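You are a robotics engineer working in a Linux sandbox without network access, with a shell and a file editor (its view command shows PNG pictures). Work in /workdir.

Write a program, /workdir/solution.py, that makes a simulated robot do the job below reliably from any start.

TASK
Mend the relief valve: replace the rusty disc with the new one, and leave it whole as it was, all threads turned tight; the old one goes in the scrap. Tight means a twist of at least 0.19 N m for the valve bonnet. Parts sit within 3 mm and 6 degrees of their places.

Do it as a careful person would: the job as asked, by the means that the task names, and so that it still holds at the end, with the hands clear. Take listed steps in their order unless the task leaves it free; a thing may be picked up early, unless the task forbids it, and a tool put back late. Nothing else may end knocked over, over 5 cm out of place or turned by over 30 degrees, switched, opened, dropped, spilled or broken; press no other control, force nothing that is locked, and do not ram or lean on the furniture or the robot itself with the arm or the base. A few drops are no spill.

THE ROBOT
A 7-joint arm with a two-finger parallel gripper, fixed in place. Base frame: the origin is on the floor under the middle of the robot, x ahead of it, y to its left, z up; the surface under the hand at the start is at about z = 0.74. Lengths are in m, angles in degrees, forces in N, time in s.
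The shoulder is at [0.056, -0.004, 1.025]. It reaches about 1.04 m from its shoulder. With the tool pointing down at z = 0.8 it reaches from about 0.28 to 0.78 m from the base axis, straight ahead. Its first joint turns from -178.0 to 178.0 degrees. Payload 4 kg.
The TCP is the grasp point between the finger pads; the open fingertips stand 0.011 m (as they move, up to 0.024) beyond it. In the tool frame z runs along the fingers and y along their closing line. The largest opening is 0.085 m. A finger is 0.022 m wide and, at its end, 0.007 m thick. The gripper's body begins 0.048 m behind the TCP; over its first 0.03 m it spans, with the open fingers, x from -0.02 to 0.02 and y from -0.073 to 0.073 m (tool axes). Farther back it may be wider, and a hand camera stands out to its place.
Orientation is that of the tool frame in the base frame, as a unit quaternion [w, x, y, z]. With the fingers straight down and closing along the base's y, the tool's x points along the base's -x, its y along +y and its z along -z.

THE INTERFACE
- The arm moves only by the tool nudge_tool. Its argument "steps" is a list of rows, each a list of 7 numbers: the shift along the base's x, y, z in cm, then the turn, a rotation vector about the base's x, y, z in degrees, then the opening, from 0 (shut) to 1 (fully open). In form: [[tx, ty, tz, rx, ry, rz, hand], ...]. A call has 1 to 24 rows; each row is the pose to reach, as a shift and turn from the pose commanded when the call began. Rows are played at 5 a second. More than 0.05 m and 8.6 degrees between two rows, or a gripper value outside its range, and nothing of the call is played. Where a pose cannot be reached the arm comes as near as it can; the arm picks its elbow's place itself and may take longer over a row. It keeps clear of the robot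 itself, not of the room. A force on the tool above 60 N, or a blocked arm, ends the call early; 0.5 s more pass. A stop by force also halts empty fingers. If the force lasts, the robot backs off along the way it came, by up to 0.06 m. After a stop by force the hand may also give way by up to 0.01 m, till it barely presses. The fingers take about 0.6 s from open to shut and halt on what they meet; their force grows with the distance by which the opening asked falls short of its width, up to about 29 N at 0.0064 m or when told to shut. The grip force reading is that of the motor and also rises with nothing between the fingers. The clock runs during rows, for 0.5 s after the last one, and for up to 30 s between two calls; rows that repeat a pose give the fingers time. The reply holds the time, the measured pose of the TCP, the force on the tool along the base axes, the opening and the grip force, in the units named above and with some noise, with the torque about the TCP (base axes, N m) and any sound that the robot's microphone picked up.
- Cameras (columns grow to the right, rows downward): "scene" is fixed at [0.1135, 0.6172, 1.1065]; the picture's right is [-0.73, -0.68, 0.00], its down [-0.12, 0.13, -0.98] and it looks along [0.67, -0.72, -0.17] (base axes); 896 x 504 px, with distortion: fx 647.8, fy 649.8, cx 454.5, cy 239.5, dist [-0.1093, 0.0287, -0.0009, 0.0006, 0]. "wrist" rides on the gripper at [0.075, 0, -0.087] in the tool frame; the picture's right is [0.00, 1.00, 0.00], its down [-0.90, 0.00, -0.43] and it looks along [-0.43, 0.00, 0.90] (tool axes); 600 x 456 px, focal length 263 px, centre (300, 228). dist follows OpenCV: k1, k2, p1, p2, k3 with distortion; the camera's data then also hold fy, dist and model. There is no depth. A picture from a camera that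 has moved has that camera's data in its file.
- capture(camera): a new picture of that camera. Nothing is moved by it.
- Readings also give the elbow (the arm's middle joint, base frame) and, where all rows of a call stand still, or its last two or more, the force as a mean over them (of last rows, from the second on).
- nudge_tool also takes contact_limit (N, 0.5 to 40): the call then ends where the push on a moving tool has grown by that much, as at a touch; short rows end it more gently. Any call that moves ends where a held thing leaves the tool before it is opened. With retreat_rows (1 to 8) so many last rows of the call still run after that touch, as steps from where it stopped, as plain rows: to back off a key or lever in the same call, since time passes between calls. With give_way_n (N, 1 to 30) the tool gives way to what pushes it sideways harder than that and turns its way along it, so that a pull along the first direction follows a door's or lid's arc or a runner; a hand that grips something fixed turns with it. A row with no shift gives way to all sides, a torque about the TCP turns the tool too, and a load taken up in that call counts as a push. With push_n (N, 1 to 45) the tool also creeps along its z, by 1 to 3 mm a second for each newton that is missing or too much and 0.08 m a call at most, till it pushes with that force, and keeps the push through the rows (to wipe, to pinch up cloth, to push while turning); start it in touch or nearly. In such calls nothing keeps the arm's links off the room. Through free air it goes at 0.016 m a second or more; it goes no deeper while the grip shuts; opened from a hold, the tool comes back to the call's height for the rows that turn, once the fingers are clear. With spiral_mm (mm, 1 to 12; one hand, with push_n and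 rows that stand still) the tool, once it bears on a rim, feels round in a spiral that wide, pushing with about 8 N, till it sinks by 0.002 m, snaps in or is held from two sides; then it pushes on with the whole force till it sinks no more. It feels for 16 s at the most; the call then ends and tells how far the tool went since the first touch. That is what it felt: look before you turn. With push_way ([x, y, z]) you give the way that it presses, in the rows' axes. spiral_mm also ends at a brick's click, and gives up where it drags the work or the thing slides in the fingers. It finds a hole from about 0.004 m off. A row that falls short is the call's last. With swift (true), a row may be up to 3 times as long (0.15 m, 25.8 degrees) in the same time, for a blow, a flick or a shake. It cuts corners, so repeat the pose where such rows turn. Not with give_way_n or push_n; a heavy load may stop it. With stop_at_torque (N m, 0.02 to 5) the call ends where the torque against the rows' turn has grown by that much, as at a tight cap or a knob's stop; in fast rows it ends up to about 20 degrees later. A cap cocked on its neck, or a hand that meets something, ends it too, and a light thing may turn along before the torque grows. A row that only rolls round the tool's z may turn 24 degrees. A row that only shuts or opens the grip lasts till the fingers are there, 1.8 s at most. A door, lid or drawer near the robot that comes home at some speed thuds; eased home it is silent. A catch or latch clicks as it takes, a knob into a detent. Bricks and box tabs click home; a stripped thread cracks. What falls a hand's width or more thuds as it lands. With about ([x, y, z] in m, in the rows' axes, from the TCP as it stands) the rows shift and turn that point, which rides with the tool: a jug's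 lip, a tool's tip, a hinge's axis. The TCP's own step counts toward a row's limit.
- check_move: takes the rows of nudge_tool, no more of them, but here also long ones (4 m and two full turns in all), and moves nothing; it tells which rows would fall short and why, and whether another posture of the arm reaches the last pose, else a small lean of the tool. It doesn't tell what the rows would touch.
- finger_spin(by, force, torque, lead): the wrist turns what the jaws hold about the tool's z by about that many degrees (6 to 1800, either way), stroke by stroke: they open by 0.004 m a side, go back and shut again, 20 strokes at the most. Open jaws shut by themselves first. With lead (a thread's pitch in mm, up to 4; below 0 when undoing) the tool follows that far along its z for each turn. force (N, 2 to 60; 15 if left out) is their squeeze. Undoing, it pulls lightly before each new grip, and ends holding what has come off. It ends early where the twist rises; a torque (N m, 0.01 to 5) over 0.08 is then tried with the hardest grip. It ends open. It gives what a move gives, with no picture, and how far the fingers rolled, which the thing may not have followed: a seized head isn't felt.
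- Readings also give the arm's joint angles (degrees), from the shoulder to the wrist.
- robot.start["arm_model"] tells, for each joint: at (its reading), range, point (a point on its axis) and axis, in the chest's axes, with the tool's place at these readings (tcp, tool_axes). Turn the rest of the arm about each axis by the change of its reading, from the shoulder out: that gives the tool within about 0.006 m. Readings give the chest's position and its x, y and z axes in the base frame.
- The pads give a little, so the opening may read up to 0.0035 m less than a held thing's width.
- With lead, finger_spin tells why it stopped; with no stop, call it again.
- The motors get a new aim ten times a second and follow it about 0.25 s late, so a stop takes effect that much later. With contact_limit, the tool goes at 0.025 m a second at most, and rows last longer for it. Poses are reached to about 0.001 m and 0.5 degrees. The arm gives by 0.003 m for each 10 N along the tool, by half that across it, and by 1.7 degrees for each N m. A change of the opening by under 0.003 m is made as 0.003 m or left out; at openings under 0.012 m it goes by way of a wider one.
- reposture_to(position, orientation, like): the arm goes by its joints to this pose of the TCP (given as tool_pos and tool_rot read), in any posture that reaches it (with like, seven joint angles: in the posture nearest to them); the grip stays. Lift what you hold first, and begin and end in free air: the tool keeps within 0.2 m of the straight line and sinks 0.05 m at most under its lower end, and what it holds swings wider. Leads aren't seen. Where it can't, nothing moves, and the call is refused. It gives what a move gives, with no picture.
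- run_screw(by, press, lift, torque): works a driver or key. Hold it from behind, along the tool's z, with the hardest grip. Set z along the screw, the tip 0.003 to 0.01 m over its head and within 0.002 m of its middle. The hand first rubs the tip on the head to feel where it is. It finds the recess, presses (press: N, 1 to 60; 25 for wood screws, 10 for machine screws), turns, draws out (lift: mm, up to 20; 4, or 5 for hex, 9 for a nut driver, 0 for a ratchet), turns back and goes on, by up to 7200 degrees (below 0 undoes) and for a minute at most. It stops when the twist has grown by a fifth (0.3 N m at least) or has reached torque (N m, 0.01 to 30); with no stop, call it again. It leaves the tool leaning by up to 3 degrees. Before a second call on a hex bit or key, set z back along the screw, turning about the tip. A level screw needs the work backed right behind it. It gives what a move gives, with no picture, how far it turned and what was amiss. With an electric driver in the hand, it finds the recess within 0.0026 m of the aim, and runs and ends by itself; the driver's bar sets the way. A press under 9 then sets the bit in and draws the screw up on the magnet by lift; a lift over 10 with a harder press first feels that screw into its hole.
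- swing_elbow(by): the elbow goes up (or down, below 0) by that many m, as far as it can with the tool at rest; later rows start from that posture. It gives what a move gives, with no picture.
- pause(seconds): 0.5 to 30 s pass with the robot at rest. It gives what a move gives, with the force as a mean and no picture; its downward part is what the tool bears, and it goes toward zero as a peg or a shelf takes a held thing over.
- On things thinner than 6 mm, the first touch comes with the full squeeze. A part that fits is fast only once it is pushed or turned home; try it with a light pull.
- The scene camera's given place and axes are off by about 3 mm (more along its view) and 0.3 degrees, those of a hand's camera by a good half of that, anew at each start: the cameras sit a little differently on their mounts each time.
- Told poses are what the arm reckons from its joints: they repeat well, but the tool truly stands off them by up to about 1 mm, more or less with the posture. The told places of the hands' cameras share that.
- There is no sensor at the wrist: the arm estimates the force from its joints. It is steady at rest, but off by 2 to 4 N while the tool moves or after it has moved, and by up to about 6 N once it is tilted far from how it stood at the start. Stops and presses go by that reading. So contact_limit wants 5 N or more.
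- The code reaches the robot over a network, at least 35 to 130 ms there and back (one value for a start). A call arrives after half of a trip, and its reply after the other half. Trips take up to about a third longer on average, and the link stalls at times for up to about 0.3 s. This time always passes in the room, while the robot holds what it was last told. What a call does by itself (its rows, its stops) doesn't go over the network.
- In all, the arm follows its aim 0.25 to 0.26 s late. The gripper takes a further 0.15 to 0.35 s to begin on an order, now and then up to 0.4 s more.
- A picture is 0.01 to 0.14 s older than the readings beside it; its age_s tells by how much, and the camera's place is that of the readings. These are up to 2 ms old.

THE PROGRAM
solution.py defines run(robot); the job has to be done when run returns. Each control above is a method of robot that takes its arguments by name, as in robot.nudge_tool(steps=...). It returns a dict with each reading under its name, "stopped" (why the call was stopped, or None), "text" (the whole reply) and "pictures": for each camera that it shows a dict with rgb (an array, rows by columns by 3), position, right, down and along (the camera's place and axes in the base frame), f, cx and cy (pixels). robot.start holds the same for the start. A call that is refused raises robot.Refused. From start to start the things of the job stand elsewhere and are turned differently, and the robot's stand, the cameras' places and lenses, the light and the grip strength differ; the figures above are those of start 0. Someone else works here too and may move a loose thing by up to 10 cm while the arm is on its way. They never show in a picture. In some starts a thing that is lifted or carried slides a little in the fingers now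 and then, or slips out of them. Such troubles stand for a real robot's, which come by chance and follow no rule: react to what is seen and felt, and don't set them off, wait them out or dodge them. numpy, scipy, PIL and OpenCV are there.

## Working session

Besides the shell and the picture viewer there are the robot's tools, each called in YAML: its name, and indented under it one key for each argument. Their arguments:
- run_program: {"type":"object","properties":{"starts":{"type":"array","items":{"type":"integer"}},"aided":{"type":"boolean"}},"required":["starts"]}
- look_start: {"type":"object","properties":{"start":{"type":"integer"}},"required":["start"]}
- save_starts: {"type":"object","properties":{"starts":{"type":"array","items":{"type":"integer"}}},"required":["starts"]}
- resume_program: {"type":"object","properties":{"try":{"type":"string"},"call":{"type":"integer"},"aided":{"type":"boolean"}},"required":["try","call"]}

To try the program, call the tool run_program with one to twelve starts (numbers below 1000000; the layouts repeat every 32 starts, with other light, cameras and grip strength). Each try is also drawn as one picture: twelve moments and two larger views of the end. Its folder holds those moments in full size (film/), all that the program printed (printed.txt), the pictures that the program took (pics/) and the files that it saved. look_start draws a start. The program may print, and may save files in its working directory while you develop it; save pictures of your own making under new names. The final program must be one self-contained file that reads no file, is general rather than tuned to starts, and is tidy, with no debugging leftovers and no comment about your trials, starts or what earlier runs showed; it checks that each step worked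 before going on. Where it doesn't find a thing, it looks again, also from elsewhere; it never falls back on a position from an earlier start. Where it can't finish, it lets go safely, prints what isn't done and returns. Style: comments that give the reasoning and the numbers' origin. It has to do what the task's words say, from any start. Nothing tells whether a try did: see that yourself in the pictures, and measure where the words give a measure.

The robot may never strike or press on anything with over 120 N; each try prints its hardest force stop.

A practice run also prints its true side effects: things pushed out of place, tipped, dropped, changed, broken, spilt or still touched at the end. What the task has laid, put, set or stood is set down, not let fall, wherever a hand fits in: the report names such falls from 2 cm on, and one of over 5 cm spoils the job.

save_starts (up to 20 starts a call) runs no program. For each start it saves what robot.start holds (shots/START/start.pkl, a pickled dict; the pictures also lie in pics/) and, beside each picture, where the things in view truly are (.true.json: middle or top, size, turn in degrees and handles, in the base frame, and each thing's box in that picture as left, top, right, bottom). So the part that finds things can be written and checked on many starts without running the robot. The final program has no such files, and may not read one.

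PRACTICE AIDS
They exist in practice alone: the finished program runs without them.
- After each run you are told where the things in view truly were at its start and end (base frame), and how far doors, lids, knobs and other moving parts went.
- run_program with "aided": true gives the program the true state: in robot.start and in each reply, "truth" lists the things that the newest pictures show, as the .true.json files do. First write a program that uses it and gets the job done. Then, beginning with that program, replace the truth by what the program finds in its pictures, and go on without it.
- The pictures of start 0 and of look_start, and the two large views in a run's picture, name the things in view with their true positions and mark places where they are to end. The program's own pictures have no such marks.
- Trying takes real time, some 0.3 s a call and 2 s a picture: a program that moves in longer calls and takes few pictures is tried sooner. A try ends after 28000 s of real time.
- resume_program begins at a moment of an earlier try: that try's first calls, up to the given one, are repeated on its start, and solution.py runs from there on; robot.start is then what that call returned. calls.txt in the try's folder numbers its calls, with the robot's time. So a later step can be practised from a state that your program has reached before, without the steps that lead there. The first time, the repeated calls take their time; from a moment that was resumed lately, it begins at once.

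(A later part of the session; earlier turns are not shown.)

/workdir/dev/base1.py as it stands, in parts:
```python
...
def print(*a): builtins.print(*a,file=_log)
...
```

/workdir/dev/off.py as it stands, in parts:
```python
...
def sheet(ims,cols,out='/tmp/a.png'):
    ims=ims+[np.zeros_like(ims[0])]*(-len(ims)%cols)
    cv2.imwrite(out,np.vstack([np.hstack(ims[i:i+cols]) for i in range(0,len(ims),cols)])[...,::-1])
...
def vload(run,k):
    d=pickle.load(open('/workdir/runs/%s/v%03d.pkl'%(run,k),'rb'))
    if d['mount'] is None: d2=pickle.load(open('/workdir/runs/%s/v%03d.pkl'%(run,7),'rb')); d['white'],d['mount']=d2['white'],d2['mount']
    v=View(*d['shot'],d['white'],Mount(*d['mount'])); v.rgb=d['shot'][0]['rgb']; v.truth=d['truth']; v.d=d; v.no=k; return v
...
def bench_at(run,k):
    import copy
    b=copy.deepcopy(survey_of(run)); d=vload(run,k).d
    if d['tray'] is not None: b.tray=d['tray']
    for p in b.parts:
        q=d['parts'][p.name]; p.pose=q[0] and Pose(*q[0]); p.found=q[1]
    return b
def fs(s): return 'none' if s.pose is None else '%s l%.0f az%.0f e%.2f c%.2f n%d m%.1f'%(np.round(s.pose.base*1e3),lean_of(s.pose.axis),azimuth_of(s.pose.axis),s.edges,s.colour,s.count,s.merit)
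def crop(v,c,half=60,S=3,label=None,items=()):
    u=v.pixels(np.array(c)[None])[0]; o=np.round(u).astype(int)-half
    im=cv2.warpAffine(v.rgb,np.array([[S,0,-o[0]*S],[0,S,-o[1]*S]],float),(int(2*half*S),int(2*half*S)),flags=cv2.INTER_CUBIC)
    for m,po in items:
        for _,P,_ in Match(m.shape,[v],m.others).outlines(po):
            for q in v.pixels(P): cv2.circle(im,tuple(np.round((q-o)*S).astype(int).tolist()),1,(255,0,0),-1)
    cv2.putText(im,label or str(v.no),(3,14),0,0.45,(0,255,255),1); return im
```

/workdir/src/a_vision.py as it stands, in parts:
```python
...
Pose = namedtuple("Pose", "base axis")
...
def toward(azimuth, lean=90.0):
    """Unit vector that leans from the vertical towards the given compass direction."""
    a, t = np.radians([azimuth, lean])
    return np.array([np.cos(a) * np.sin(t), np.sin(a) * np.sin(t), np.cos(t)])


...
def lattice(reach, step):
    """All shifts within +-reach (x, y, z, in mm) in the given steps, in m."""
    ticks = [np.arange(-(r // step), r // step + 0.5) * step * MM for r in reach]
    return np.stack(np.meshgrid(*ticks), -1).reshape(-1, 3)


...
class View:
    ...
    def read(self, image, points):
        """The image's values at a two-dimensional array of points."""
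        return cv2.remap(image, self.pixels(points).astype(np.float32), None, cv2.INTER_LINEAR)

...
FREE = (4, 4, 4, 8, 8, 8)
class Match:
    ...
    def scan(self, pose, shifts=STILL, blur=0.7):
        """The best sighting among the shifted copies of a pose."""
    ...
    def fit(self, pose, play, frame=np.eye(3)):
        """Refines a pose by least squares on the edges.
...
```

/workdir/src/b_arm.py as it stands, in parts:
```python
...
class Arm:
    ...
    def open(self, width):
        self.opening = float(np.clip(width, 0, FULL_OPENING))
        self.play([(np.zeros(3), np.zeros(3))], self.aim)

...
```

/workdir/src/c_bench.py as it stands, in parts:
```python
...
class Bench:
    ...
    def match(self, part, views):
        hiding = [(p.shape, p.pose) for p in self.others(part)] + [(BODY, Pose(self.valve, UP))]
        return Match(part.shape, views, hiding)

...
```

```bash
cd /workdir && cat dev/harness.py dev/drops.py dev/ed.py dev/lg.sh dev/ev.sh dev/off.py; cat /tmp/t9.py /tmp/t11.py; ls runs
```

```text
# ===================== DEV HARNESS (not part of the final program) =====================
import pickle as _pk, time as _time, traceback as _tb, builtins as _bi
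np.set_printoptions(precision=4, suppress=True, linewidth=250)
_log = open('log.txt', 'w', buffering=1)
_S = dict(depth=0, clock=0.0, n=0, job=None, events=[], truth={})
def _L(*a): _bi.print('%6.1f' % _S['clock'], '  ' * _S['depth'], *a, file=_log)
def _fmt(x):
    if isinstance(x, Part): return x.name
    if isinstance(x, Sighting): return 'S(%s e%.2f c%.2f n%d m%.1f)' % (_fmt(x.pose), x.edges, x.colour, x.count, x.merit)
    if isinstance(x, Pose): return 'P(%s lean %.1f az %.0f)' % (np.round(x.base, 4), lean_of(x.axis), azimuth_of(x.axis))
    if isinstance(x, Hand): return 'H(%s %.0f %.1f)' % (np.round(x.tcp, 4), x.yaw, x.tilt)
    if isinstance(x, Grip): return 'G(yaw %.0f tilt %.0f pinch %s spare %.0f)' % (x.yaw, x.tilt, np.round(x.pinch * 1e3, 1), x.spare * 1e3)
    if isinstance(x, View): return 'v%d' % getattr(x, 'no', -1)
    if isinstance(x, (list, tuple)): return '[' + ', '.join(_fmt(y) for y in x[:6]) + ']'
    if isinstance(x, float): return '%.4f' % x
    return str(x)
def _trace(cls, name, quiet=False):
    f = getattr(cls, name)
    def g(self, *a, **k):
        if not quiet: _L('>', name, *[_fmt(x) for x in a])
        _S['depth'] += 1; t0 = _time.process_time()
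        try: r = f(self, *a, **k)
        except (Upset, GiveUp) as e:
            if not hasattr(e, 'told'):
                e.told = True; _L('!!', type(e).__name__, name, e); _S['events'].append('%.0f %s' % (_S['clock'], str(e)[:48]))
            raise
        finally: _S['depth'] -= 1
        if quiet or r is not None: _L('<', name, *([_fmt(x) for x in a] if quiet else []), '=', _fmt(r), 'cpu %.1f' % (_time.process_time() - t0))
        return r
    setattr(cls, name, g)
for _n in 'rake survey search approach pick check_hold lift_clear set_down set_aside scrap insert recover transfer unscrew screw_on stroke comes_up withdraw travel look_at unwind sits_at'.split(): _trace(Job, _n)
for _n in 'can_visit plan_set_aside let_go'.split(): _trace(Job, _n, True)
for _n in 'find_valve find_tray identify'.split(): _trace(Bench, _n, True)
_fit = Match.fit
def _fit2(self, pose, play, *a):
    r = _fit(self, pose, play, *a)
    if play is SLIDING or play is RISING: _L('fit', _fmt(self.views), _fmt(r), 'moved', np.round((r.pose.base - pose.base) * 1e3, 1) if r.pose else None)
    return r
Match.fit = _fit2
_vinit = View.__init__
def _vinit2(self, picture, *a): _vinit(self, picture, *a); self.no = picture.get('no', -1)
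View.__init__ = _vinit2
_shoot = Arm.shoot
def _shoot2(self):
    r = _shoot(self); _S['n'] += 1; r[0]['no'] = _S['n']; job = _S['job']; b = job.bench
    _pk.dump(dict(shot=({k: v for k, v in r[0].items()}, *r[1:]), white=job.white, mount=job.mount and tuple(job.mount), truth=_S.get('last_truth'),
                  valve=b.valve, tray=b.tray, parts={p.name: (p.pose and tuple(p.pose), p.found) for p in b.parts},
                  hold=job.hold and (job.hold.part.name, tuple(job.hold.pose), tuple(job.hold.grip))), open('v%03d.pkl' % _S['n'], 'wb'))
    _L('view', _S['n'], r[1], 'w %.4f' % r[3])
    return r
Arm.shoot = _shoot2
_play = Arm.play
def _play2(self, rows, end, **o):
    before = self.aim.tcp; r = _play(self, rows, end, **o)
    _bi.print('%.1f' % _S['clock'], len(rows), int(r), int('contact_limit' in o), *np.round((self.aim.tcp - before) * 1e3, 1), *np.round((self.tcp - self.aim.tcp) * 1e3, 1), file=_err)
    return r
Arm.play = _play2
_cands = Bench.candidates
def _cands2(self, part, views):
    t0 = _time.process_time()
    for s in _cands(self, part, views): _L('candidate', _fmt(s), 'cpu %.1f' % (_time.process_time() - t0)); yield s; t0 = _time.process_time()
    _L('no more candidates cpu %.1f' % (_time.process_time() - t0))
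Bench.candidates = _cands2
_err = open('err.txt', 'w', buffering=1)
_jinit = Job.__init__
def _jinit2(self, robot): _jinit(self, robot); _S['job'] = self
Job.__init__ = _jinit2
_STD = ('clock', 'tool_pos', 'tool_rot', 'contact_force', 'moment', 'grip_width', 'grip_force', 'joint angles', 'elbow', 'chest position', 'chest axes', "joints allow a turn about the tool's z of", 'mean force')
class _Proxy:
    def __init__(s, r): s._r = r; s.start = r.start; s.Refused = r.Refused
    def __getattr__(s, n):
        def call(**k):
            r = getattr(s._r, n)(**k)
            if 'truth' in r and n == 'capture':
                _S['last_truth'] = r['truth']
                for t in r['truth']:
                    key = t['name'] + str(t.get('tilt', 0) > 90); new = (t.get('centre') or t.get('top'), t.get('tilt'))
                    if _S['truth'].get(key) != new: _L('   truth', t['name'], *new)
                    _S['truth'][key] = new
            if 'tool_pos' in r:
                _S['clock'] = r['clock']
                extra = [x[:150] for x in r['text'].split('\n') if x.split(':')[0] not in _STD]
                if n != 'pause' or extra:
                    _L('.', n[:5], len(k.get('steps', ())), 'G' if 'contact_limit' in k else '', r['tool_pos'], 'F', r['contact_force'], 'Mz', r['moment'][2], 'w', r['grip_width'], 'J', [round(j) for j in r['joint angles']], *extra)
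            return r
        return call
_run = run
def run(robot):
    try: _run(_Proxy(robot))
    except Exception: _L(_tb.format_exc()); _bi.print('CRASH', _tb.format_exc()[-400:])
    _bi.print('t=%.0f views=%d' % (_S['clock'], _S['n']), '; '.join(_S['events'][:28]).replace('the ', '').replace('stopped in row', 'SLIP').replace(': held thing left tool', ''))


# ===================== DEV ONLY: the fingers open at random while carrying, to exercise the recovery =====================
_play3 = Arm.play
def _play4(self, rows, end, **o):
    job = _S['job']
    if 'rng' not in _S: _S['rng'] = np.random.default_rng(int(abs(self.tcp).sum() * 1e5) + SEED); _S['drops'] = 0
    rng = _S['rng']; way = length(rows[-1][0])
    if job.hold and self.gripping and len(rows) >= 3 and way > 0.02 and _S['drops'] < MAXDROPS and rng.random() < (0.3 if o else 1) * RATE.get(job.hold.part.name, RATE['']):
        _S['drops'] += 1; k = int(rng.integers(0, len(rows))); steps = self.steps(rows[:k + 3])
        for r in steps[k:]: r[6] = (self.width + 0.007) / FULL_OPENING
        steps += [steps[-1]] * max(0, k + 3 - len(steps))
        self.read(self.robot.nudge_tool(steps=steps[:24])); self.resync(); self.wait(0.6)
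        _L('DROP', job.hold.part.name, self.tcp); self.opening = self.width
        raise Upset('DROP ' + job.hold.part.name)
    return _play3(self, rows, end, **o)
Arm.play = _play4
A,B,C,D=['/workdir/src/'+x for x in ('a_vision.py','b_arm.py','c_bench.py','d_job.py')]
def sub(f,a,b):
    s=open(f).read(); assert s.count(a)==1,(f,a,s.count(a)); open(f,'w').write(s.replace(a,b))
def between(f,a,z,b):
    """replace from the start of a up to the start of z"""
    s=open(f).read(); assert s.count(a)==1,(f,a,s.count(a)); i=s.index(a); j=s.index(z,i+1); open(f,'w').write(s[:i]+b+s[j:])
#!/bin/bash
# lg.sh run from to : compact log between two clock times
awk -v a=$2 -v b=$3 '$1+0>=a && $1+0<=b' /workdir/runs/$1/log.txt | grep -v "nudge 2  " | grep -vE "truth (scrap|relief)" | sed -E 's/ J \[[^]]*\]//; s/ Mz [-0-9.]+//; s/ cpu [0-9.]+//; s/ +/ /g; s/the force on the tool changed.*/TOUCH/; s/(left the tool);.*/\1/' | cut -c1-${4:-170}
#!/bin/bash
# ev.sh run from to [part]: only the decisions
/workdir/dev/lg.sh $1 $2 $3 ${5:-150} | grep -E "!!|DROP|> (transfer|search|pick|unwind|insert|scrap|rake|drag)|identify|plan_set|truth ${4:-NONE}|< check_hold = False" | sed -E 's/\[v[0-9]+, v([0-9]+)\] P\([^)]*\)/v\1/'
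# offline helpers: views of run 008 through the real program's classes
import sys,pickle,functools,glob,re,time,json
sys.path.insert(0,'/workdir/dev')
import vis0
exec(''.join(open('/workdir/src/'+f).read() for f in ('a_vision.py','b_arm.py','c_bench.py','d_job.py')))
np.set_printoptions(precision=2,suppress=True,linewidth=220)
STARTS=vis0.STARTS; caps=vis0.caps
def raw(f):
    run,name=f.rsplit('/',1); n=int(run.split('start')[1])
    d=pickle.load(open(f,'rb')); w,p=vis0.states(run)[int(name[4:7])-1]; pic=d['pictures']['wrist']
    dp,dR=vis0.err_of(n); A=Rotation.from_matrix([pic['right'],pic['down'],pic['along']]).as_matrix()
    tool=dR.T@A.T@vis0.NOM[1]; tcp=pic['position']-dp-tool@vis0.NOM[0]
    return pic,tcp,tool,w,d.get('truth'),n
@functools.lru_cache(None)
def setup(n):
    R=[raw(f) for f in caps(n,'')[:4]]; white=table_colour([r[0]['rgb'] for r in R])
    vs=[View(*r[:4],white,NOMINAL_MOUNT) for r in R]
    return white,calibrate(vs)
def load(f):
    r=raw(f); v=View(*r[:4],*setup(r[5])); v.rgb=r[0]['rgb']; v.truth=r[4]; v.name=f.split('/')[-1][4:-10]; v.n=r[5]; return v
def draw(v,items,S=3,half=70,label='',others=()):
    uvs=[v.pixels(P) for sh,po in items for _,P,_ in Match(sh,[v],others).outlines(po)]
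    allu=np.vstack(uvs) if uvs else np.zeros((0,2))
    c=np.round((allu.min(0)+allu.max(0))/2).astype(int) if len(allu) else np.array([300,228]); o=c-half
    im=cv2.warpAffine(v.rgb,np.array([[S,0,-o[0]*S],[0,S,-o[1]*S]],float),(int(2*half*S),int(2*half*S)),flags=cv2.INTER_CUBIC)
    for u in allu: cv2.circle(im,tuple(np.round((u-o)*S).astype(int).tolist()),1,(255,0,0),-1)
    cv2.putText(im,label,(3,14),0,0.45,(0,255,255),1); return im
def sheet(ims,cols,out='/tmp/a.png'):
    ims=ims+[np.zeros_like(ims[0])]*(-len(ims)%cols)
    cv2.imwrite(out,np.vstack([np.hstack(ims[i:i+cols]) for i in range(0,len(ims),cols)])[...,::-1])
SH=dict(upper=UPPER_PLATE,lower=LOWER_PLATE,guide=GUIDE,spring=SPRING,new=NEW_DISC,old=RUSTY_DISC,bonnet=BONNET)
TN=dict(upper='spring plate',lower='spring plate',guide='spindle guide',spring='valve spring',new='new disc',old='rusty disc',bonnet='valve bonnet')
SEAT=dict(upper=0.870,spring=0.837,lower=0.828,guide=0.800,old=0.784,new=0.784,bonnet=0.802)
def trueV(n):
    for f in caps(n,'')[:5]:
        for k in raw(f)[4]:
            if k['name']=='valve bonnet': return np.array(k['centre'][:2])
def vload(run,k):
    d=pickle.load(open('/workdir/runs/%s/v%03d.pkl'%(run,k),'rb'))
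    if d['mount'] is None: d2=pickle.load(open('/workdir/runs/%s/v%03d.pkl'%(run,7),'rb')); d['white'],d['mount']=d2['white'],d2['mount']
    v=View(*d['shot'],d['white'],Mount(*d['mount'])); v.rgb=d['shot'][0]['rgb']; v.truth=d['truth']; v.d=d; v.no=k; return v
@functools.lru_cache(None)
def survey_of(run):
    vs=[vload(run,k) for k in range(1,5)]; b=Bench(); d=vload(run,12).d; b.valve,b.tray=d['valve'],d['tray']; b.map_table(vs); return b
def bench_at(run,k):
    import copy
    b=copy.deepcopy(survey_of(run)); d=vload(run,k).d
    if d['tray'] is not None: b.tray=d['tray']
    for p in b.parts:
        q=d['parts'][p.name]; p.pose=q[0] and Pose(*q[0]); p.found=q[1]
    return b
def fs(s): return 'none' if s.pose is None else '%s l%.0f az%.0f e%.2f c%.2f n%d m%.1f'%(np.round(s.pose.base*1e3),lean_of(s.pose.axis),azimuth_of(s.pose.axis),s.edges,s.colour,s.count,s.merit)
def crop(v,c,half=60,S=3,label=None,items=()):
    u=v.pixels(np.array(c)[None])[0]; o=np.round(u).astype(int)-half
    im=cv2.warpAffine(v.rgb,np.array([[S,0,-o[0]*S],[0,S,-o[1]*S]],float),(int(2*half*S),int(2*half*S)),flags=cv2.INTER_CUBIC)
    for m,po in items:
        for _,P,_ in Match(m.shape,[v],m.others).outlines(po):
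            for q in v.pixels(P): cv2.circle(im,tuple(np.round((q-o)*S).astype(int).tolist()),1,(255,0,0),-1)
    cv2.putText(im,label or str(v.no),(3,14),0,0.45,(0,255,255),1); return im
exec(open('/workdir/dev/off.py').read())
TNM={'spring':'valve spring','upper spring plate':'spring plate','lower spring plate':'spring plate','bonnet':'valve bonnet'}
for run in sys.argv[1:]:
    L=open('runs/%s/log.txt'%run).read().split('\n'); cases=[]; name=None
    for l in L:
        m=re.search(r'> search (.*)',l)
        if m: name=m.group(1).split(' [')[0] if '[' not in m.group(1) else None
        m=re.search(r'< look_at = \[v(\d+), v(\d+)\]',l)
        if m and name: cases.append((name,int(m.group(1)),int(m.group(2)))); name=None
    for name,k1,k2 in cases[:6]:
        vs=[vload(run,k) for k in (k1,k2)]; b=bench_at(run,k1); p=[p for p in b.parts if p.name==name][0]
        T=[t for v in vs for t in v.truth if t['name']==TNM.get(name,name)]
        T=[t for t in T if not any(length(o.pose.base+o.shape.height/2*o.pose.axis-t['centre'])<0.006 for o in b.others(p))]
        t0=time.time(); out=[]
        for s in b.candidates(p,vs):
            err=min([length(s.pose.base+p.shape.height/2*s.pose.axis-t['centre']) for t in T]+[1])
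            out.append('%.0f(e%.2f)'%(err*1e3,s.edges))
            if err<0.014: break
            p.ghosts.append(p.middle(s.pose))
        print(run,name,k1,T and (T[0]['centre'],T[0]['tilt']),out,'%.1fs'%(time.time()-t0),flush=True)
exec(open('/workdir/dev/off.py').read())
for run in sorted(x[5:] for x in glob.glob('runs/01[456]_*')):
    txt=open('runs/%s/log.txt'%run).read(); n=0
    for m in re.finditer(r'< identify (.*?) \[v(\d+), v(\d+)\] P\(\[([^\]]*)\]',txt):
        name,k1,k2=m.group(1),int(m.group(2)),int(m.group(3)); g=np.array(list(map(float,m.group(4).split())))
        if k1<10: continue
        b=bench_at(run,k1)
        if b.off_axis(g)>0.03: continue
        n+=1
        if n>3: break
        vs=[vload(run,k) for k in (k1,k2)]; p=[p for p in b.parts if p.name==name][0]; M=b.match(p,vs); s=b.on_stem(p,M)
        tn={'spring':'valve spring','upper spring plate':'spring plate','lower spring plate':'spring plate','bonnet':'valve bonnet'}.get(name,name)
        T=[(t['centre'],t['tilt']) for t in vs[1].truth+vs[0].truth if t['name']==tn and b.off_axis(np.array(t['centre']))<0.03]
        print(run,name,k1,fs(s),'through %.2f'%(M.shows_through(s.pose) if s.pose else -1),T[:1])
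for run in ('014_start15','014_start12'):
    txt=open('runs/%s/log.txt'%run).read()
    for m in re.finditer(r'> sits_at (.*?) 0\.\d+\n(?:.*\n)*?.*view (\d+)',txt):
        name,k=m.group(1),int(m.group(2)); b=bench_at(run,k); p=[p for p in b.parts if p.name==name][0]; M=b.match(p,[vload(run,k)]); s=b.on_stem(p,M)
        print(run,'TRUE',name,k,fs(s),'through %.2f'%(M.shows_through(s.pose) if s.pose else -1))
003_start3
004_start3
005_start3
006_start11
006_start3
007_start0
007_start1
007_start19
007_start2
007_start4
007_start9
008_start0
008_start1
008_start10
008_start12
008_start19
008_start2
008_start4
008_start5
008_start6
008_start7
008_start8
008_start9
009_start0
009_start2
010_start2
011_start2
012_start1
012_start12
012_start19
012_start3
012_start5
012_start7
012_start8
012_start9
013_start0
014_start12
014_start13
014_start14
014_start15
014_start16
014_start5
015_start13
015_start17
015_start18
015_start20
015_start21
015_start22
016_start17
016_start22
016_start23
016_start24
016_start25
016_start26
```

```bash
cd /workdir && cat runs/016_start25/printed.txt | cut -c1-1200; dev/ev.sh 016_start25 0 3000 | head -70
```

```text
Stopped: the lower spring plate was not found. Not done: scrap the rusty disc; fit the new disc; fit the spindle guide; fit the lower spring plate; fit the spring; fit the upper spring plate; fit the bonnet; tighten the bonnet.
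t=1470 views=261 215 SLIP 8; ; 1468 lower spring plate was not found
 20.4 > search new disc [v1, v2, v3, v4]
 33.6 < identify new disc v6 = P([ 0.6289 -0.0865 0.74 ] lean 0.0 az 58)
 104.5 > transfer bonnet table
 104.5 > pick bonnet G(yaw 5 tilt 0 pinch [0. 0. 7.2] spare 22)
 121.7 < plan_set_aside = H([0.5398 0.04 0.819 ] 5 0.1)
 134.4 > transfer upper spring plate table
 134.4 > pick upper spring plate G(yaw 5 tilt 0 pinch [ 0. 0. 15.7] spare 22)
 151.3 < plan_set_aside = H([0.5904 0.1603 0.7652] 17 0.2)
 164.1 > transfer spring table
 164.1 > pick spring G(yaw 5 tilt 0 pinch [0. 0. 9.7] spare 22)
 181.6 < plan_set_aside = H([0.6701 0.1901 0.7694] 17 0.3)
 194.2 > transfer lower spring plate table
 194.2 > pick lower spring plate G(yaw 5 tilt 0 pinch [ 0. 0. 19.6] spare 22)
 212.8 < plan_set_aside = H([0.6001 0.2401 0.7645] 24 0.2)
 215.2 !! Upset travel stopped in row 8: the held thing left the tool
 218.7 > search lower spring plate
 233.6 < identify lower spring plate v34 = P([0.6313 0.2025 0.754 ] lean 180.0 az 22)
 233.6 > search spring
 251.5 < identify spring v38 = P([0.6817 0.2048 0.74 ] lean 0.0 az -145)
 251.5 > transfer lower spring plate table
 251.5 > pick lower spring plate G(yaw 30 tilt 42 pinch [-4.5 0. 19.4] spare 22)
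 272.4 < plan_set_aside = H([0.6029 0.2564 0.7653] 114 -48.0)
 287.6 > search lower spring plate
 308.6 < identify lower spring plate v47 = None
 318.9 < identify lower spring plate v49 = None
 329.7 < identify lower spring plate v51 = None
 345.5 < identify lower spring plate v53 = None
 360.4 < identify lower spring plate v55 = None
 369.8 < identify lower spring plate v57 = None
 384.7 < identify lower spring plate v61 = None
 394.9 < identify lower spring plate v63 = None
 405.4 < identify lower spring plate v65 = None
 423.3 < identify lower spring plate v67 = None
 433.3 < identify lower spring plate v69 = None
 450.6 < identify lower spring plate v73 = None
 462.7 < identify lower spring plate v75 = None
 473.8 < identify lower spring plate v77 = None
 486.3 < identify lower spring plate v79 = None
 500.5 < identify lower spring plate v81 = None
 509.3 < identify lower spring plate v83 = None
 526.7 < identify lower spring plate v87 = None
 535.1 < identify lower spring plate v89 = None
 545.0 < identify lower spring plate v91 = None
 554.5 < identify lower spring plate v93 = None
 569.3 < identify lower spring plate v95 = None
 581.5 < identify lower spring plate v97 = None
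 602.6 < identify lower spring plate v101 = None
 613.0 < identify lower spring plate v103 = None
 622.2 < identify lower spring plate v105 = None
 631.0 < identify lower spring plate v107 = None
 643.1 < identify lower spring plate v109 = None
 656.5 < identify lower spring plate v111 = None
 678.0 < identify lower spring plate v115 = None
 690.4 < identify lower spring plate v117 = None
 701.5 < identify lower spring plate v119 = None
 715.5 < identify lower spring plate v121 = None
 730.6 < identify lower spring plate v123 = None
 739.4 < identify lower spring plate v125 = None
 756.9 < identify lower spring plate v129 = None
 766.9 < identify lower spring plate v131 = None
 779.8 < identify lower spring plate v133 = None
 792.1 < identify lower spring plate v135 = None
 806.8 < identify lower spring plate v137 = None
 817.6 < identify lower spring plate v139 = None
 834.6 < identify lower spring plate v143 = None
 846.1 < identify lower spring plate v145 = None
 855.8 < identify lower spring plate v147 = None
 870.6 < identify lower spring plate v149 = None
 878.3 < identify lower spring plate v151 = None
 895.4 < identify lower spring plate v155 = None
```

```bash
cd /workdir && dev/lg.sh 016_start25 280 312 200 | grep -v "^ *[0-9.]* *\. " | head -40; cat > /tmp/t12.py <<'E'
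exec(open('/workdir/dev/off.py').read())
run='016_start25'
vs=[vload(run,k) for k in (46,47)]; b=bench_at(run,46); p=b.stack[1]
T=[t for t in vs[1].truth if t['name']=='spring plate']; print(T)
c=np.array([t for t in T if 60<t['tilt']<120][0]['centre'])
M=b.match(p,vs); res=[]
for az in range(0,360,6):
    ax=toward(az,90); s=M.scan(Pose(c-0.007*ax,ax),lattice((3,3,1),1)); res.append(s)
s=max(res,key=lambda s:s.merit); print(fs(s)); s2=M.fit(s.pose,FREE); print(fs(s2))
sheet([crop(v,c,45,5) for v in vs]+[crop(v,c,45,5,items=[(M,s2.pose)]) for v in vs],2)
E
python3 /tmp/t12.py
```

```text
 280.5 truth spring plate [0.611, 0.239, 0.796] 90
 280.5 view 43 [0.6028 0.257 0.8054] w 0.0313
 280.5 fit [v43] S(P([0.6074 0.2457 0.7958] lean 90.1 az -65) e0.43 c0.90 n147 m2.5) moved [-0.3 0. -0. ]
 280.5 < check_hold = True
 280.5 > set_down H([0.6029 0.2564 0.7653] 114 -48.0) 0.7400
 287.6 < let_go = lower spring plate
 287.6 < set_down = lower spring plate
 287.6 > search lower spring plate
 290.3 > look_at [0.6104 0.2405 0.74 ] 0.2700 0.0700
 290.3 > travel H([0.5744 0.1484 1.0008] 24 15.0)
 296.5 truth spring plate [0.609, 0.238, 0.756] 90
 296.5 view 44 [0.5742 0.1486 1.0003] w 0.0852
 296.5 > travel H([0.5184 0.2766 1.0008] 24 15.0)
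 299.2 view 45 [0.5188 0.2772 0.9998] w 0.0852
 299.2 < look_at = [v44, v45]
 299.2 candidate S(P([0.6113 0.2363 0.754 ] lean 180.0 az 0) e0.21 c1.00 n119 m0.1)
 299.2 > look_at [0.6113 0.2363 0.7485] 0.1100 0.0500
 299.2 > travel H([0.6309 0.1903 0.8585] 23 0.0)
 303.9 view 46 [0.6307 0.191 0.8591] w 0.0852
 303.9 > travel H([0.5916 0.2822 0.8585] 23 0.0)
 308.6 view 47 [0.5914 0.2824 0.8581] w 0.0852
 308.6 < look_at = [v46, v47]
 308.6 < identify lower spring plate [v46, v47] P([0.6113 0.2363 0.754 ] lean 180.0 az 0) = None
 308.6 candidate S(P([0.5354 0.0809 0.7558] lean 90.0 az -80) e0.12 c0.56 n92 m-0.4)
 308.6 > look_at [0.5364 0.0755 0.7558] 0.1100 0.0500
 308.6 > travel H([0.5442 0.0261 0.8658] 9 0.0)
[{'name': 'spring plate', 'centre': [0.609, 0.238, 0.756], 'size': [0.031, 0.031, 0.014], 'yaw': 23.0, 'tilt': 90, 'foot_top_z': [0.734, 0.778]}, {'name': 'spring plate', 'centre': [0.591, 0.161, 0.747], 'size': [0.031, 0.031, 0.014], 'yaw': -76.0, 'tilt': 180, 'foot_top_z': [0.74, 0.754]}]
[606. 244. 756.] l90 az-66 e0.31 c1.00 n179 m1.5
[606. 245. 755.] l90 az-67 e0.34 c1.00 n178 m1.9
```

View /tmp/a.png

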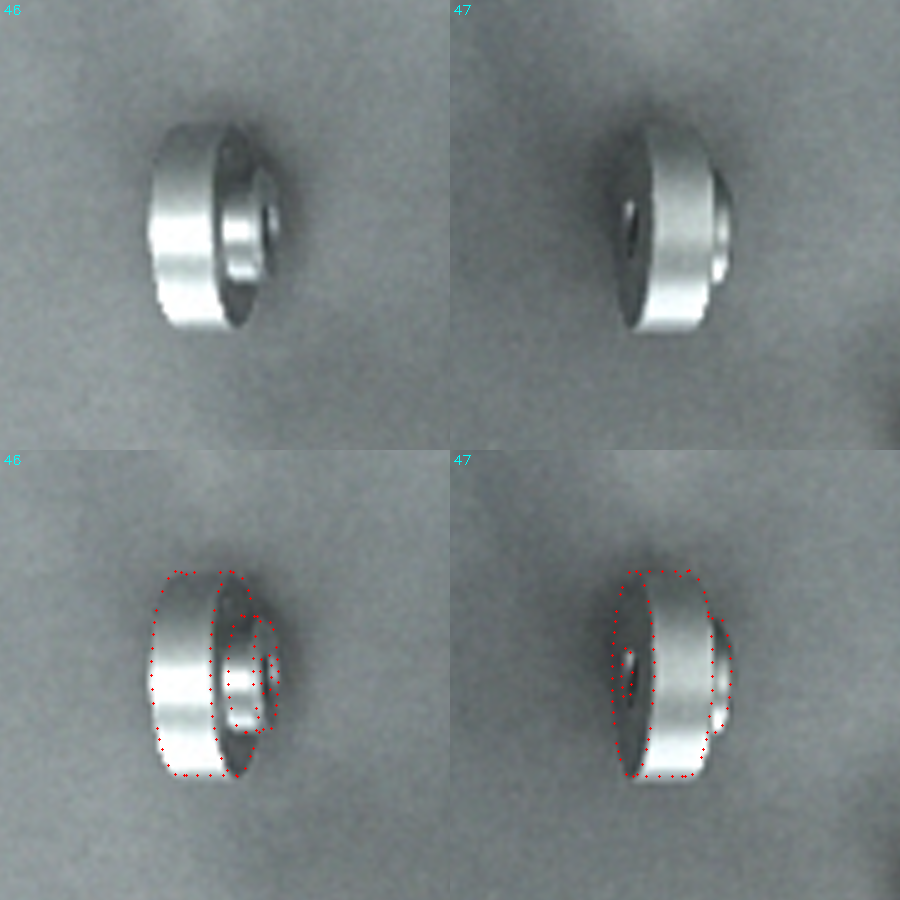

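```bash
cd /workdir && for r in runs/01[456]_*; do grep -B1 -A0 -H "is not where it was" $r/log.txt | grep fit | sed -E 's/ +/ /g; s/runs.//; s/.log.txt//' | cut -c1-150; done | head -50; echo; cat runs/01[456]_*/log.txt | grep " fit \[v[0-9]*\] " | grep -oE " e[-0-9.]+" | tr -d ' e' | awk '{b=int($1*20)/20; h[b]++} END{for(k in h) print k,h[k]}' | sort -n
```

```text
014_start13- 269.2 fit [v37] S(P([0.681 0.1001 0.837 ] lean 0.0 az 56) e0.31 c0.45 n162 m0.7) moved [ 0.1 0. -0. ]
014_start14- 394.3 fit [v59] S(P([ 0.5308 -0.0782 0.74 ] lean 0.0 az -25) e0.11 c1.00 n168 m-1.2) moved [0.2 0.2 0. ]
014_start16- 417.8 fit [v63] S(P([0.5893 0.268 0.74 ] lean 0.0 az 31) e0.02 c0.00 n209 m-0.0) moved [ 0.5 -0.4 0. ]
015_start18- 498.2 fit [v76] S(P([ 0.5364 -0.0313 0.7469] lean 83.2 az 83) e0.24 c0.91 n152 m0.4) moved [ 0.1 -0. -0. ]
015_start18- 539.9 fit [v83] S(P([0.5384 0.0056 0.7518] lean 90.0 az -95) e0.30 c0.78 n139 m1.0) moved [-0.2 -0. 0. ]
015_start18- 575.3 fit [v89] S(P([ 0.5318 -0.0331 0.7505] lean 90.0 az 85) e0.32 c0.89 n144 m1.3) moved [-0. 0.1 -0. ]
015_start18- 637.3 fit [v99] S(P([0.7571 0.2681 0.74 ] lean 0.0 az 132) e0.26 c0.86 n144 m0.6) moved [ 1. -0.2 -0. ]
015_start22- 589.3 fit [v92] S(P([ 0.6124 -0.0683 0.74 ] lean 0.0 az -38) e0.08 c1.00 n120 m-1.3) moved [-0.2 -0.2 -0. ]
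015_start22- 984.8 fit [v159] S(P([0.8414 0.1999 0.7481] lean 90.0 az 1) e0.19 c0.98 n178 m-0.2) moved [-0.1 0.4 -0. ]
015_start22-1183.4 fit [v194] S(P([ 0.8241 -0.0305 0.7596] lean 90.0 az -2) e0.25 c0.88 n181 m0.6) moved [-0. -0.1 0. ]
015_start22-1654.5 fit [v275] S(P([0.8427 0.2236 0.7499] lean 90.0 az -2) e0.23 c1.00 n177 m0.4) moved [-0. 0.1 -0. ]
015_start22-1939.8 fit [v326] S(P([0.6147 0.171 0.7558] lean 90.0 az 151) e0.21 c1.00 n166 m0.1) moved [-0.5 -0.4 -0. ]
016_start22- 284.2 fit [v41] S(P([0.6861 0.0488 0.7993] lean 22.3 az -40) e0.30 c0.66 n208 m1.0) moved [-0.7 -0.1 0. ]
016_start22- 314.9 fit [v46] S(P([0.6839 0.0578 0.8003] lean 23.8 az -87) e0.30 c0.68 n198 m1.0) moved [-0.2 -0.2 0. ]
016_start22- 351.0 fit [v52] S(P([0.6842 0.0592 0.7989] lean 18.4 az -88) e0.26 c0.66 n242 m0.6) moved [-0.2 -0.1 -0. ]
016_start22- 388.6 fit [v58] S(P([0.6848 0.0586 0.7992] lean 18.3 az -94) e0.23 c0.59 n241 m0.3) moved [ 0.2 -0. 0. ]
016_start22- 424.7 fit [v64] S(P([0.6853 0.0596 0.7989] lean 17.8 az -94) e0.25 c0.64 n241 m0.5) moved [0.2 0.1 0. ]
016_start22- 457.1 fit [v69] S(P([0.6852 0.0573 0.7988] lean 17.1 az -99) e0.31 c0.66 n214 m1.1) moved [0.4 0.1 0. ]
016_start22- 492.5 fit [v75] S(P([0.6802 0.0583 0.7988] lean 17.9 az -90) e0.26 c0.72 n238 m0.6) moved [ 0.1 -0.1 -0. ]
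016_start22- 522.3 fit [v80] S(P([0.6833 0.0541 0.7992] lean 16.7 az -129) e0.33 c0.66 n203 m1.2) moved [-0.3 0.1 0. ]
016_start22- 555.6 fit [v86] S(P([0.6852 0.0564 0.799 ] lean 16.4 az -129) e0.30 c0.65 n225 m1.0) moved [0.1 0.1 0. ]
016_start22- 588.3 fit [v92] S(P([0.6844 0.0544 0.7997] lean 14.4 az -135) e0.29 c0.67 n254 m0.9) moved [ 0. -0. -0.]
016_start22- 622.7 fit [v98] S(P([0.6839 0.0583 0.7994] lean 18.0 az -93) e0.25 c0.66 n243 m0.5) moved [ 0.2 -0.1 0. ]
016_start22- 655.5 fit [v103] S(P([0.6852 0.0467 0.8002] lean 22.5 az -60) e0.32 c0.61 n196 m1.0) moved [-0.4 -0. 0. ]
016_start22- 691.1 fit [v109] S(P([0.6854 0.0558 0.7987] lean 16.7 az -133) e0.29 c0.66 n223 m0.8) moved [-0.4 -0. 0. ]
016_start22- 725.8 fit [v115] S(P([0.6844 0.0584 0.799 ] lean 18.1 az -94) e0.25 c0.66 n238 m0.5) moved [ 0.3 -0.1 -0. ]
016_start22- 757.3 fit [v120] S(P([0.6852 0.0565 0.7995] lean 16.9 az -100) e0.32 c0.66 n211 m1.2) moved [-0.2 0.1 0. ]
016_start22- 788.7 fit [v125] S(P([0.6838 0.0634 0.7986] lean 16.6 az -98) e0.33 c0.61 n217 m1.2) moved [ 0.2 -0.3 0. ]
016_start22- 823.4 fit [v131] S(P([0.6885 0.0476 0.8012] lean 29.9 az -22) e0.29 c0.73 n225 m1.0) moved [0.1 0. 0. ]
016_start22- 895.0 fit [v143] S(P([0.6847 0.0588 0.7988] lean 17.7 az -96) e0.27 c0.67 n239 m0.7) moved [-0.1 -0.1 -0. ]
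016_start22- 926.1 fit [v148] S(P([0.686 0.0635 0.8003] lean 24.4 az -103) e0.31 c0.58 n213 m0.9) moved [ 0.3 -0.2 0. ]
016_start22- 963.2 fit [v154] S(P([0.6841 0.0584 0.7987] lean 17.7 az -91) e0.26 c0.64 n240 m0.6) moved [0.2 0.1 0. ]
016_start22- 997.0 fit [v160] S(P([0.6815 0.0491 0.7994] lean 34.4 az -20) e0.31 c0.67 n209 m1.1) moved [-0.2 0. -0. ]
016_start22-1032.3 fit [v166] S(P([0.6854 0.0565 0.7997] lean 16.4 az -129) e0.30 c0.64 n230 m1.0) moved [0. 0.2 0. ]
016_start22-1068.3 fit [v172] S(P([0.6847 0.0591 0.799 ] lean 18.0 az -94) e0.27 c0.67 n240 m0.8) moved [ 0.1 0.2 -0. ]
016_start22-1101.9 fit [v178] S(P([0.6811 0.0497 0.7992] lean 35.7 az -23) e0.29 c0.69 n209 m0.9) moved [-0.2 -0.5 -0. ]
016_start22-1134.3 fit [v184] S(P([0.6815 0.0499 0.8003] lean 35.9 az -26) e0.28 c0.68 n208 m0.8) moved [-0.2 -0.4 -0. ]
016_start22-1165.0 fit [v189] S(P([0.6852 0.057 0.799 ] lean 16.2 az -99) e0.31 c0.63 n212 m1.0) moved [0.1 0. 0. ]
016_start22-1195.9 fit [v194] S(P([0.6856 0.0637 0.8003] lean 24.2 az -100) e0.32 c0.59 n213 m1.0) moved [-0.2 -0.3 0. ]
016_start22-1230.4 fit [v200] S(P([0.6812 0.0493 0.7989] lean 34.7 az -21) e0.33 c0.66 n207 m1.2) moved [-0.4 -0.2 0. ]
016_start22-1263.5 fit [v206] S(P([0.6814 0.0495 0.7995] lean 34.9 az -22) e0.31 c0.70 n213 m1.1) moved [ 0.1 0.1 -0. ]
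016_start22-1293.1 fit [v211] S(P([0.681 0.0545 0.799 ] lean 16.6 az -103) e0.33 c0.71 n198 m1.3) moved [ 0.1 -0.1 0. ]
016_start22-1326.6 fit [v216] S(P([0.6849 0.0572 0.7988] lean 17.7 az -95) e0.33 c0.64 n209 m1.2) moved [0.1 0. 0. ]
016_start22-1357.9 fit [v221] S(P([0.6858 0.065 0.8006] lean 24.0 az -106) e0.31 c0.59 n217 m1.0) moved [ 0.5 0.1 -0. ]
016_start22-1389.0 fit [v226] S(P([0.6844 0.0651 0.8004] lean 23.9 az -105) e0.30 c0.61 n218 m0.9) moved [-0.3 0. 0. ]
016_start22-1422.4 fit [v232] S(P([0.6858 0.0502 0.8007] lean 36.0 az -27) e0.26 c0.68 n220 m0.6) moved [ 0.1 -0. 0. ]
016_start22-1452.4 fit [v237] S(P([0.6854 0.0571 0.7993] lean 17.3 az -102) e0.33 c0.65 n211 m1.2) moved [ 0.4 -0.1 0. ]
016_start22-1488.1 fit [v243] S(P([0.6825 0.0585 0.7992] lean 22.7 az -101) e0.28 c0.66 n214 m0.8) moved [-0.4 0.1 0. ]
016_start22-1519.0 fit [v248] S(P([0.685 0.0467 0.8001] lean 21.9 az -62) e0.32 c0.62 n206 m1.1) moved [-0.7 0.1 0. ]
016_start22-1554.8 fit [v254] S(P([0.6852 0.0604 0.7994] lean 18.8 az -91) e0.25 c0.61 n245 m0.5) moved [0.4 0.1 0. ]

0 4
0.05 1
0.1 1
0.15 2
0.2 5
0.25 22
0.3 45
0.35 10
0.4 53
0.45 103
0.5 236
0.55 332
0.6 311
0.65 188
0.7 108
0.75 38
0.8 5
```

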